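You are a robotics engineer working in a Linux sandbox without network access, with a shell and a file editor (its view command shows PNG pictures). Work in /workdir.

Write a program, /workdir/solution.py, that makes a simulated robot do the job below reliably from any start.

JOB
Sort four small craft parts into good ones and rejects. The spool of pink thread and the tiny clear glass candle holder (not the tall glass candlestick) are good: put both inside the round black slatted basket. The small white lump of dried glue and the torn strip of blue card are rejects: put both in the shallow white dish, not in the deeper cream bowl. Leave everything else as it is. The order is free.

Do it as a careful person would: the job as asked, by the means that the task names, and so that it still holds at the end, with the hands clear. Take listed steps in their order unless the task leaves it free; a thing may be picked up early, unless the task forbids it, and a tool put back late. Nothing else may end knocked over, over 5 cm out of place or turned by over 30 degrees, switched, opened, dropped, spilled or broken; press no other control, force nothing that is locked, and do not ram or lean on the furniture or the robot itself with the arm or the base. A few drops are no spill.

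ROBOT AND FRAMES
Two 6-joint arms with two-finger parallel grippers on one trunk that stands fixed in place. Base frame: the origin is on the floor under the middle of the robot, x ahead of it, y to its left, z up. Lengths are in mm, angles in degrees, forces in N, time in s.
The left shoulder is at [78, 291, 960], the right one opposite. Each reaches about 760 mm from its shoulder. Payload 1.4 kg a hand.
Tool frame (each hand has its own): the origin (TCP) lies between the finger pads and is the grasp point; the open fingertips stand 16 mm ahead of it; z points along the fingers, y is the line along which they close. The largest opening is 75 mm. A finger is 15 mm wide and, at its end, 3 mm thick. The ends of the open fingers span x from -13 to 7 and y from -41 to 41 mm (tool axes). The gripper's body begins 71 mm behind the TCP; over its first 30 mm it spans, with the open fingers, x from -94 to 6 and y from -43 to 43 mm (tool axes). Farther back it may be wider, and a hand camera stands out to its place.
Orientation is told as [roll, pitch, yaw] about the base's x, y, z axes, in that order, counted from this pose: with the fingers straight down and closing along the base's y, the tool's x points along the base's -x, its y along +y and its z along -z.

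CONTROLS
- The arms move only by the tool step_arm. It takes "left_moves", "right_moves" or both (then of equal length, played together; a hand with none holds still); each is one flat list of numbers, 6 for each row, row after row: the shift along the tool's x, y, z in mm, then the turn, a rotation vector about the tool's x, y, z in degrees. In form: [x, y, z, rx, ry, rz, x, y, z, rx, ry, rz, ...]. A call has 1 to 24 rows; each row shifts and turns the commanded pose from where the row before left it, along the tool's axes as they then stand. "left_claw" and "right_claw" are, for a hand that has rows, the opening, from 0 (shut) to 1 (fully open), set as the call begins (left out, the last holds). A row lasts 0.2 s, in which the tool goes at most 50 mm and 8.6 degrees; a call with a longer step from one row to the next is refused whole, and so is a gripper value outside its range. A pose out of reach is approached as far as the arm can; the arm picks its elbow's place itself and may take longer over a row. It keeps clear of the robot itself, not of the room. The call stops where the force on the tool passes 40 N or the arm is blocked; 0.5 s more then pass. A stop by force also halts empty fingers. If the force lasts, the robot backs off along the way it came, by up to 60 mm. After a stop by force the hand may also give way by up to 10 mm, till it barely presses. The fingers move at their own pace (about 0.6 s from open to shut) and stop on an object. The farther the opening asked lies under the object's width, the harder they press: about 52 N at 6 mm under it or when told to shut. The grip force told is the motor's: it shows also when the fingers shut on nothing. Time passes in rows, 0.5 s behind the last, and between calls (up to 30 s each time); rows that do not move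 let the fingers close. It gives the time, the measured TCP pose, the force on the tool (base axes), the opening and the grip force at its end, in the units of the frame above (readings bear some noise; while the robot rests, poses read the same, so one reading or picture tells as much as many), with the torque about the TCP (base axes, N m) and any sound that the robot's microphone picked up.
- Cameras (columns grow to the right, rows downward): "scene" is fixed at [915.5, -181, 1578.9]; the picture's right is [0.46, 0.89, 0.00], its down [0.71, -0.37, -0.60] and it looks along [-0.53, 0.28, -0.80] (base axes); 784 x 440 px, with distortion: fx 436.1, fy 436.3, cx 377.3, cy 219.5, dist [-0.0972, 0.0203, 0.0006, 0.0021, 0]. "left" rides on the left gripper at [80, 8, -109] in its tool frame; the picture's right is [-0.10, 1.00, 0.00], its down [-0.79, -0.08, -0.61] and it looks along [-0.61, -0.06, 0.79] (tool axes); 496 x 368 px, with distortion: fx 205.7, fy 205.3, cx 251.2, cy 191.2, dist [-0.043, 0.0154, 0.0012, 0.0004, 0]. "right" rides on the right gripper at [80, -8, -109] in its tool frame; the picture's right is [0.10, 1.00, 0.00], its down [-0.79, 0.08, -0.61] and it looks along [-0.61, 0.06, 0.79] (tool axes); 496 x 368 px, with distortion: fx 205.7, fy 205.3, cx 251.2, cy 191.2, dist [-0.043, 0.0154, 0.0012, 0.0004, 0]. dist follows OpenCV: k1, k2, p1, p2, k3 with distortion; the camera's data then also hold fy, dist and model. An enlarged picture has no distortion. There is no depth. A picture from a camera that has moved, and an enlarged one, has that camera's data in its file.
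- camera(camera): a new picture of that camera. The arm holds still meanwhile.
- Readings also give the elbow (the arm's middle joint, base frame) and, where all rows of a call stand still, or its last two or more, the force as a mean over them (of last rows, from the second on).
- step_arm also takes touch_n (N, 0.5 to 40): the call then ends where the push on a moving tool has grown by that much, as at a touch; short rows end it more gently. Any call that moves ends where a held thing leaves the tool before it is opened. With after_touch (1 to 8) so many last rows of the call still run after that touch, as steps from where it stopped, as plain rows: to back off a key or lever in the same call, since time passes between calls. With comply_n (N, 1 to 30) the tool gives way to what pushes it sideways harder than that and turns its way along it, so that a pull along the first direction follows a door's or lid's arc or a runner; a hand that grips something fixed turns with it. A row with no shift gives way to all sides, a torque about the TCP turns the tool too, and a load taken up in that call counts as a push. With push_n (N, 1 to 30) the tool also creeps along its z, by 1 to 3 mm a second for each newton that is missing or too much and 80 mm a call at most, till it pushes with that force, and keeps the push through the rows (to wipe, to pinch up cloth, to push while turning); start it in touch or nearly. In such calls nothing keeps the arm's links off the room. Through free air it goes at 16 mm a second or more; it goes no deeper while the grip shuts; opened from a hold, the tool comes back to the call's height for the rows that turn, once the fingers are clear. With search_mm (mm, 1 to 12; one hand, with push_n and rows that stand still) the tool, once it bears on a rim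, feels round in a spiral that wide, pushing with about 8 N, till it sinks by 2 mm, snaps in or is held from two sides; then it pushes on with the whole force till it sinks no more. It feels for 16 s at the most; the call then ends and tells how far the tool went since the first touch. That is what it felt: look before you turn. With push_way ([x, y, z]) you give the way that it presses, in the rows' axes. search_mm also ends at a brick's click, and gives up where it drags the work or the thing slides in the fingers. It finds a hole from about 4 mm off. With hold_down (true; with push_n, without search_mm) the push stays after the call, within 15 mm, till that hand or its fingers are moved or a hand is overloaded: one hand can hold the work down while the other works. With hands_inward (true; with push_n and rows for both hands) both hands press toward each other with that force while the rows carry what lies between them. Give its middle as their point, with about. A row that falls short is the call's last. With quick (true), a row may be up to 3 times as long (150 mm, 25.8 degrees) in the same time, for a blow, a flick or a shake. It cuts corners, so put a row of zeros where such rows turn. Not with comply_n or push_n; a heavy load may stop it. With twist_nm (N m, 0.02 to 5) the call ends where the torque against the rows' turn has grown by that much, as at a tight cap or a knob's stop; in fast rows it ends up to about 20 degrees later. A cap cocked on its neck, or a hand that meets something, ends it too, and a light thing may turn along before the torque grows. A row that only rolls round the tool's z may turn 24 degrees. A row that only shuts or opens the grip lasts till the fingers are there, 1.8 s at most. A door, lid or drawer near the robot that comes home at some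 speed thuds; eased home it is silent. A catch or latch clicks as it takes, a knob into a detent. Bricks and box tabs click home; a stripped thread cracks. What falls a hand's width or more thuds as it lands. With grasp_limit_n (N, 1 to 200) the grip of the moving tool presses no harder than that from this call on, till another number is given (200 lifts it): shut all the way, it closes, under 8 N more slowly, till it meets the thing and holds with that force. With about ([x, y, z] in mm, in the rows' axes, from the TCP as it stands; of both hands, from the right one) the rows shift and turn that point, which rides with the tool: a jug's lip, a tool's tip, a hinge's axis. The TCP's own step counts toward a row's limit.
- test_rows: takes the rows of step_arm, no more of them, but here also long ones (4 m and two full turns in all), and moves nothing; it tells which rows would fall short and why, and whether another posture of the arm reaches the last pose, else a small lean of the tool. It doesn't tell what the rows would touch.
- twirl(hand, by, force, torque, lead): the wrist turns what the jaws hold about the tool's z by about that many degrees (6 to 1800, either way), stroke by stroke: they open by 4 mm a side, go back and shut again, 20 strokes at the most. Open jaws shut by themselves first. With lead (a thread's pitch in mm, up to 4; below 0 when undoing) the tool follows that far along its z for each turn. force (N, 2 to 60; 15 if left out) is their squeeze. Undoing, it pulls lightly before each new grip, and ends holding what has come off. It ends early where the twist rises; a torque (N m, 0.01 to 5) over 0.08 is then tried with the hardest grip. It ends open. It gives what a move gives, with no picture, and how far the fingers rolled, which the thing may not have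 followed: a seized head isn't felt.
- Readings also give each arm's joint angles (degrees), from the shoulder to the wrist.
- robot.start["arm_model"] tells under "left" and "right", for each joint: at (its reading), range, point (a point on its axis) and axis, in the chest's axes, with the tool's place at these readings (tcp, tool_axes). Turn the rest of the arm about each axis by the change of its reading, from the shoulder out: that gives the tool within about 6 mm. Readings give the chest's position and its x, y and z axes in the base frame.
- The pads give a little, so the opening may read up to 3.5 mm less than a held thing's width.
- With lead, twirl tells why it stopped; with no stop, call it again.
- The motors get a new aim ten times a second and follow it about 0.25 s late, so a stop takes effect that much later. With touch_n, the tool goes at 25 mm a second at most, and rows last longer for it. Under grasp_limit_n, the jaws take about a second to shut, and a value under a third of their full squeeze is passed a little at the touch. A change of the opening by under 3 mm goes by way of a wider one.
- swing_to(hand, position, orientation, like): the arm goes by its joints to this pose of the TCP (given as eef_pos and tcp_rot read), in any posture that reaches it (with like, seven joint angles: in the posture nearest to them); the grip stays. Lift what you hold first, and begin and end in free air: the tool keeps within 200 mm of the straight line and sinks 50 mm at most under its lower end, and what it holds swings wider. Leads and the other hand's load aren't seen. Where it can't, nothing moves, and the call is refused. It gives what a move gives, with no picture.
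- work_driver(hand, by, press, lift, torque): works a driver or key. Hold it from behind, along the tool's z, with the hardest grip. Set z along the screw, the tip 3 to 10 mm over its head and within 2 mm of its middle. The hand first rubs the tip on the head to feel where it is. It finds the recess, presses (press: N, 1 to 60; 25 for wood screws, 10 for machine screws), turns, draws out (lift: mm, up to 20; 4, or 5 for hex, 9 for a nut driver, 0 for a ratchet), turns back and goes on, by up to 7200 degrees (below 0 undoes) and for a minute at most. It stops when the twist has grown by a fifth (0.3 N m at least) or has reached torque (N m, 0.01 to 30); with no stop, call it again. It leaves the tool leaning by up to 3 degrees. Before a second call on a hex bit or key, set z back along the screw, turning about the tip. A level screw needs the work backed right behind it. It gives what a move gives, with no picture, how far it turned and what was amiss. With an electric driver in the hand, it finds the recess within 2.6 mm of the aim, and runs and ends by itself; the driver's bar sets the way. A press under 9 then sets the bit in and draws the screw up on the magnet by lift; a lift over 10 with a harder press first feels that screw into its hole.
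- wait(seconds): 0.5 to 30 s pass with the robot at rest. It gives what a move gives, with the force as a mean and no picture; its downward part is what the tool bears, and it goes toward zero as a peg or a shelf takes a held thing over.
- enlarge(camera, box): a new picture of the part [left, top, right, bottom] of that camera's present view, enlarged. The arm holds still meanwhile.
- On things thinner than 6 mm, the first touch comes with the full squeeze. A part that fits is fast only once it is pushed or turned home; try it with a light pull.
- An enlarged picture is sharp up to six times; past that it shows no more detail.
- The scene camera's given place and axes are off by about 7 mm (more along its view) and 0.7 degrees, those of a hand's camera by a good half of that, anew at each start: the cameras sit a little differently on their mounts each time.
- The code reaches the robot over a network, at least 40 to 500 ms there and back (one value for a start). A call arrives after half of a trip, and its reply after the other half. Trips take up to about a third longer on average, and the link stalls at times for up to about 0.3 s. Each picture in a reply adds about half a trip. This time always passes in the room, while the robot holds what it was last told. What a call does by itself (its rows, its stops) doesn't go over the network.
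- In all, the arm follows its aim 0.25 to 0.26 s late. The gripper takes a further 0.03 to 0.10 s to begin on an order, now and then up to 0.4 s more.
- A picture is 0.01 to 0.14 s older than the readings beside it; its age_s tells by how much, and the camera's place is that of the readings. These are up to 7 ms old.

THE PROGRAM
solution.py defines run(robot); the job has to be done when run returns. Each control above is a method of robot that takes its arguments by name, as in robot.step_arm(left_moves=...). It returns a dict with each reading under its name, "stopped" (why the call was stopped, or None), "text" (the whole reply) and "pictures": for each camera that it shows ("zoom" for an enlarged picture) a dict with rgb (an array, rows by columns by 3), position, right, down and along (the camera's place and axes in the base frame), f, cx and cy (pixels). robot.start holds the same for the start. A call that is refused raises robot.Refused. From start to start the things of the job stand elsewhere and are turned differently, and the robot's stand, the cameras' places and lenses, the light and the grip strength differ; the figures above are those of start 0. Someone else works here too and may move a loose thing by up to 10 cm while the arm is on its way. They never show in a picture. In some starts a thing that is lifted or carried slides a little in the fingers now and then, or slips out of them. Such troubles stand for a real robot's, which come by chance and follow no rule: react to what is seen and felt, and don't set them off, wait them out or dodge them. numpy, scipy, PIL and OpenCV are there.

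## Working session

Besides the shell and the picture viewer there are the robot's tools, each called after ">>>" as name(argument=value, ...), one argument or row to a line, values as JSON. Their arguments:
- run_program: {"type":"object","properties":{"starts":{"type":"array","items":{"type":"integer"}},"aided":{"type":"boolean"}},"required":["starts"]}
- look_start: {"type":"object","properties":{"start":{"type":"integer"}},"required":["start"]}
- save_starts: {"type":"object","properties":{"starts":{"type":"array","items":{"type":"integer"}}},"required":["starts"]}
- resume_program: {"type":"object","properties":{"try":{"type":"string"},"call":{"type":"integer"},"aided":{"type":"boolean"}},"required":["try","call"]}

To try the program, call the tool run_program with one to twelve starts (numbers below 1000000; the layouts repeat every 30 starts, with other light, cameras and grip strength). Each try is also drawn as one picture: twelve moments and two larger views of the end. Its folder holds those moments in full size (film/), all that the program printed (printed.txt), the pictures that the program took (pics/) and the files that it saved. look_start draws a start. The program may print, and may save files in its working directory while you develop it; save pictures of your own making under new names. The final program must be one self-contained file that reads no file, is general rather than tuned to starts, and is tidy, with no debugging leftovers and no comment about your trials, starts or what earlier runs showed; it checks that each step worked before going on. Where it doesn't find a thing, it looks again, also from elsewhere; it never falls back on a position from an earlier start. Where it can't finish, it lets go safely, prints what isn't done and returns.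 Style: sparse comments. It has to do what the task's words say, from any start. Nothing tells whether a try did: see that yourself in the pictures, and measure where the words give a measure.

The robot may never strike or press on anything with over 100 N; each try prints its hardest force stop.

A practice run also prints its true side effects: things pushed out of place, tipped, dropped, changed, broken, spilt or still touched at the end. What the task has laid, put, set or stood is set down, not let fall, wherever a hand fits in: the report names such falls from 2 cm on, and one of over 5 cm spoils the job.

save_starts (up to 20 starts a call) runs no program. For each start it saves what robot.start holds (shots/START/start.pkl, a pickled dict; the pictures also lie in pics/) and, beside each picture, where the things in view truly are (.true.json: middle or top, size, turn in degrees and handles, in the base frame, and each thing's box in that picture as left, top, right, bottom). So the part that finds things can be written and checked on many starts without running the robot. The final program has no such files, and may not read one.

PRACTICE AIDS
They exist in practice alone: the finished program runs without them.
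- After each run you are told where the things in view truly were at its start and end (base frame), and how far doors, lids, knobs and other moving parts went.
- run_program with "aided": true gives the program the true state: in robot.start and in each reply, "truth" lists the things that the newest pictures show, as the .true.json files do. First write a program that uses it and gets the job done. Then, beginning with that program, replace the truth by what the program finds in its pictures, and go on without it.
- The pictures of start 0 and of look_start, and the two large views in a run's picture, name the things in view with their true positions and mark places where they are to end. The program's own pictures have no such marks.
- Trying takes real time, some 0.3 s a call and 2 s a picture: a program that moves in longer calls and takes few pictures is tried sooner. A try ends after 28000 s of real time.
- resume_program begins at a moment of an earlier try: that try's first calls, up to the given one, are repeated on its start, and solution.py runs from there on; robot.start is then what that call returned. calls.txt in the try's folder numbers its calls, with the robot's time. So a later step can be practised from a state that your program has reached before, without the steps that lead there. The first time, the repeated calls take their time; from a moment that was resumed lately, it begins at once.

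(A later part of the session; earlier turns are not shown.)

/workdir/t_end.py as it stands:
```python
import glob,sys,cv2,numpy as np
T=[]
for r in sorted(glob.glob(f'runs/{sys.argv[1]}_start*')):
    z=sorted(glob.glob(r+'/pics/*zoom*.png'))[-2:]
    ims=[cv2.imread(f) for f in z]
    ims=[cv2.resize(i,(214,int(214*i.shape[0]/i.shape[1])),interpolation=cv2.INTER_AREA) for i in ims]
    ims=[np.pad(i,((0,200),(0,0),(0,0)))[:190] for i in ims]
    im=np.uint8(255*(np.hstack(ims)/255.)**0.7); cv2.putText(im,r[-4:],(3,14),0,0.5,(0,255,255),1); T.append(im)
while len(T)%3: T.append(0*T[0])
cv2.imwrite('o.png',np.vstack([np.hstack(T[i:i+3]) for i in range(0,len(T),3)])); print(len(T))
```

View /workdir/runs/089_start5128/film.png

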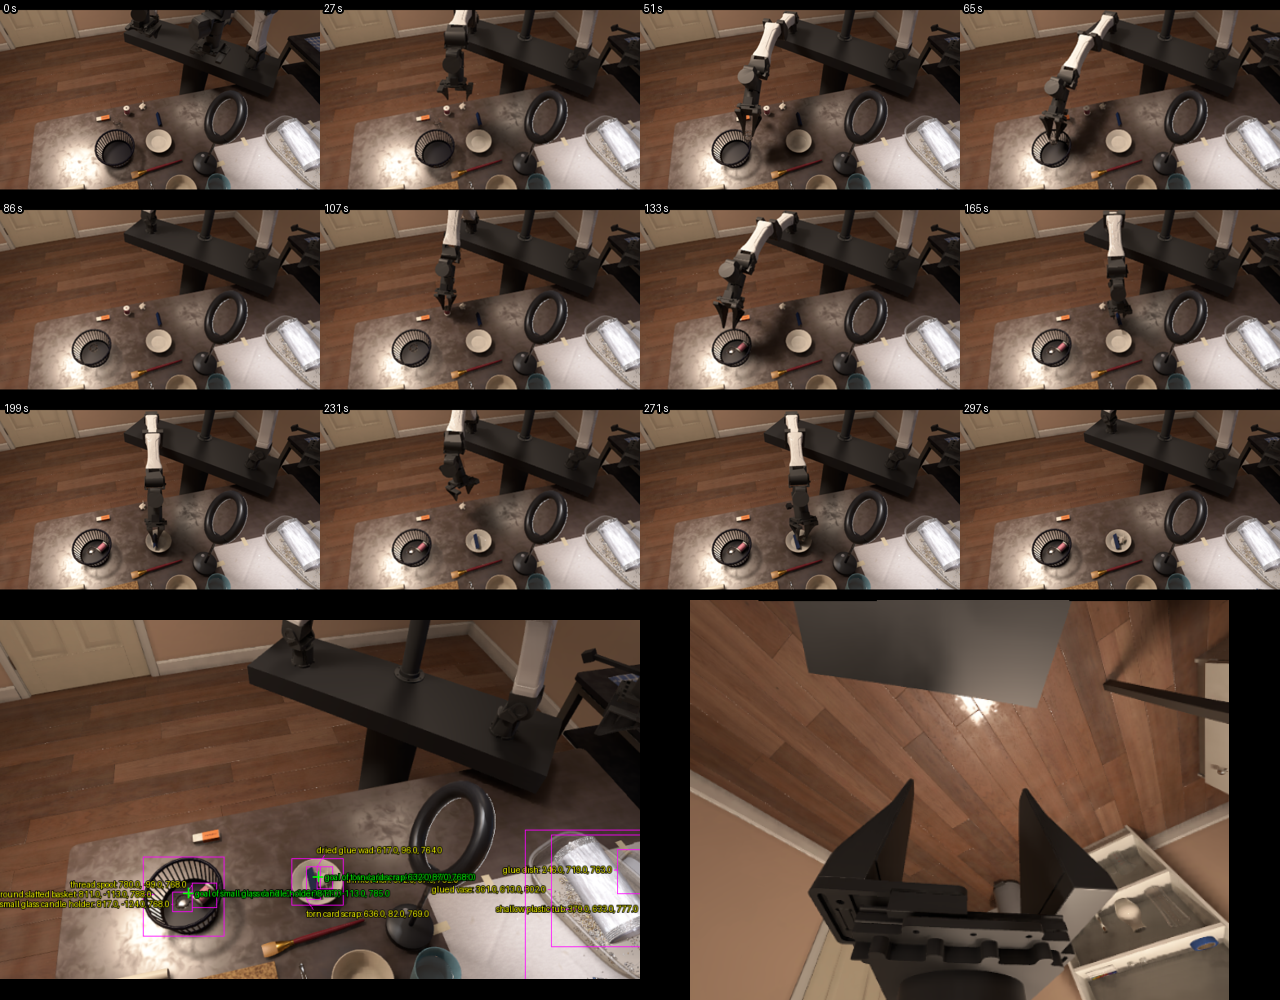

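View /workdir/runs/089_start5152/film.png

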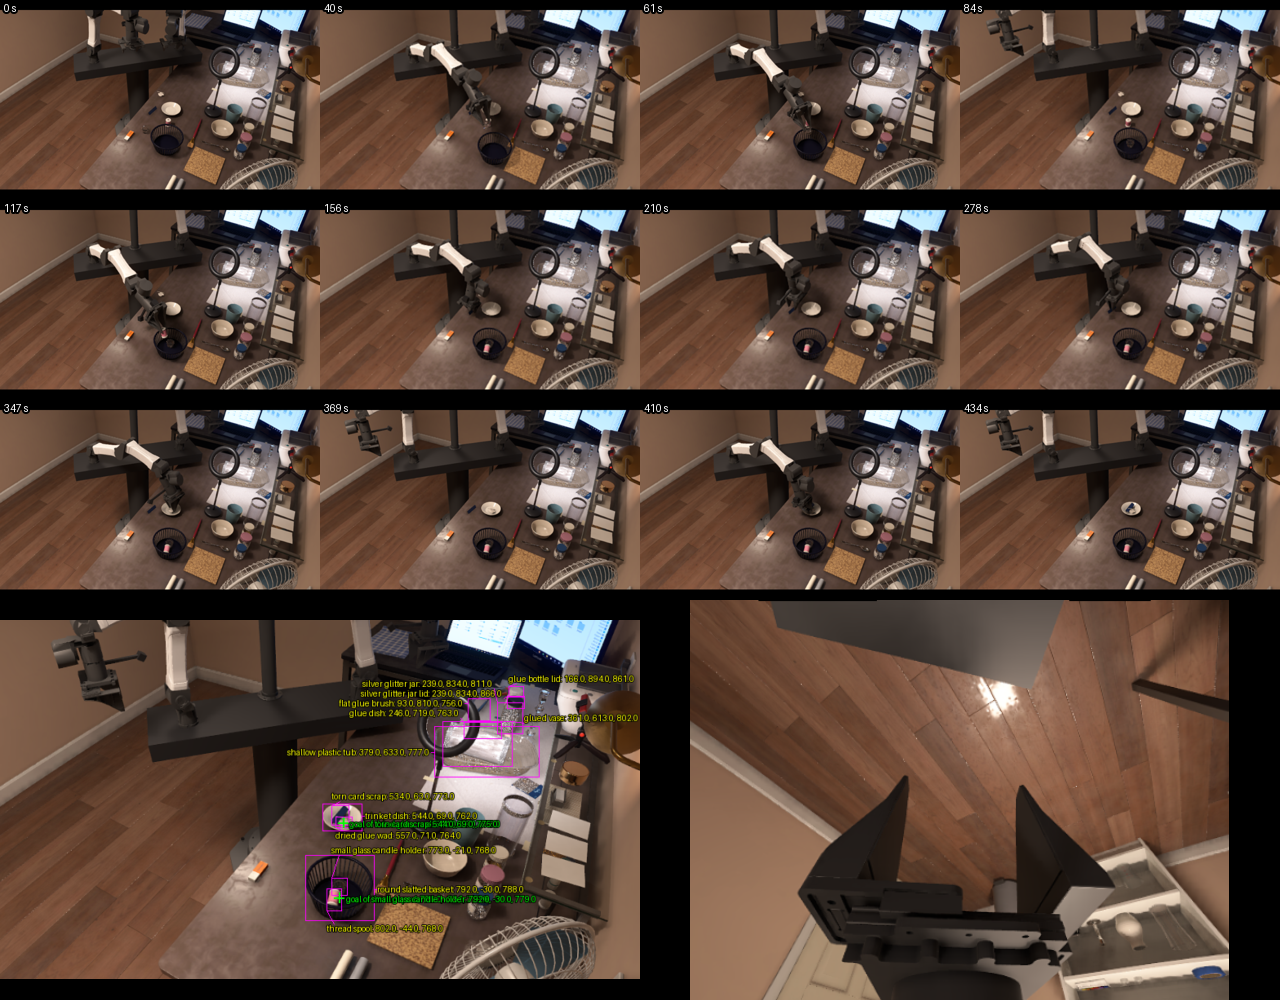

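```bash
cd /workdir && python3 t_end.py 089 && cp o.png o089.png; ls runs/089_start5128/pics | grep scene.png | tr '\n' ' '; echo; ls runs/089_start5152/pics | grep scene.png | tr '\n' ' '
```

```text
12
000_scene.png 001_scene.png 031_scene.png 039_scene.png 046_scene.png 058_scene.png 083_scene.png 088_scene.png 098_scene.png 135_scene.png 139_scene.png 147_scene.png 181_scene.png 184_scene.png 192_scene.png 195_scene.png 
000_scene.png 001_scene.png 027_scene.png 040_scene.png 047_scene.png 052_scene.png 063_scene.png 087_scene.png 091_scene.png 101_scene.png 129_scene.png 131_scene.png 166_scene.png 168_scene.png 202_scene.png 229_scene.png 233_scene.png 240_scene.png 243_scene.png 247_scene.png 276_scene.png 279_scene.png 286_scene.png 289_scene.png 
```

View /workdir/o089.png

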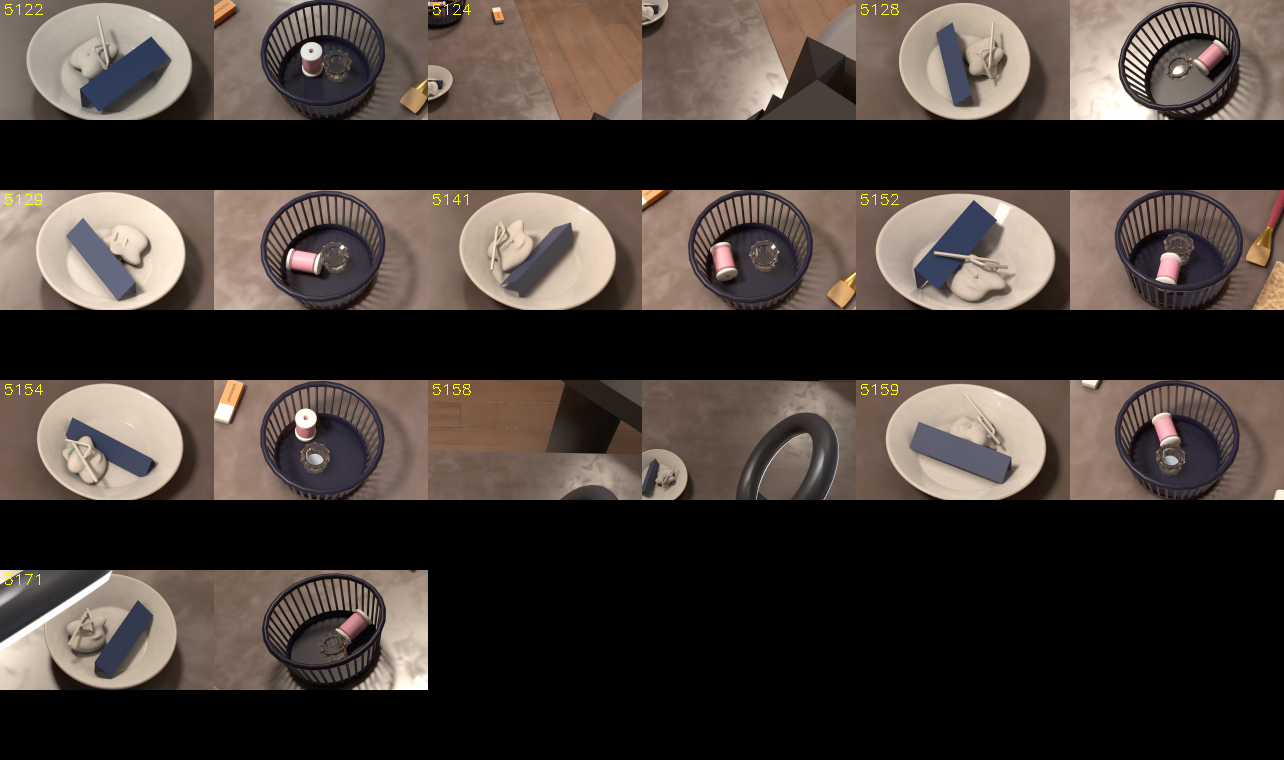

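```bash
cd /workdir && python3 - <<'E'
import cv2,numpy as np
rows=[cv2.imread(f'runs/089_start{n}/film.png')[620:980,0:640] for n in (5124,5158)]
cv2.imwrite('o.png',cv2.resize(np.hstack(rows),None,fx=1.4,fy=1.4,interpolation=cv2.INTER_CUBIC))
E
cmp solution.py solution_086.bak && cmp solution.py runs/089_start5171/solution.py && echo unchanged; grep -nE "open\(|truth|pickle|imwrite|imread|import os" solution.py
```

```text
unchanged
```

View /workdir/o.png

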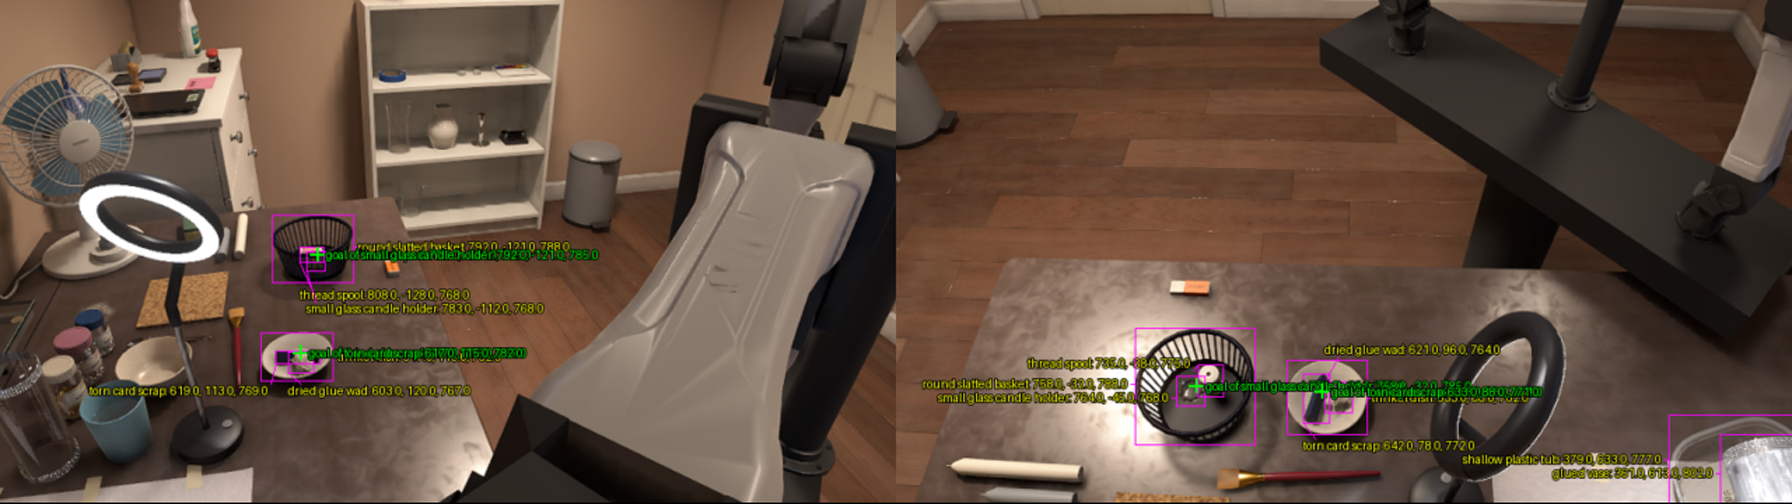

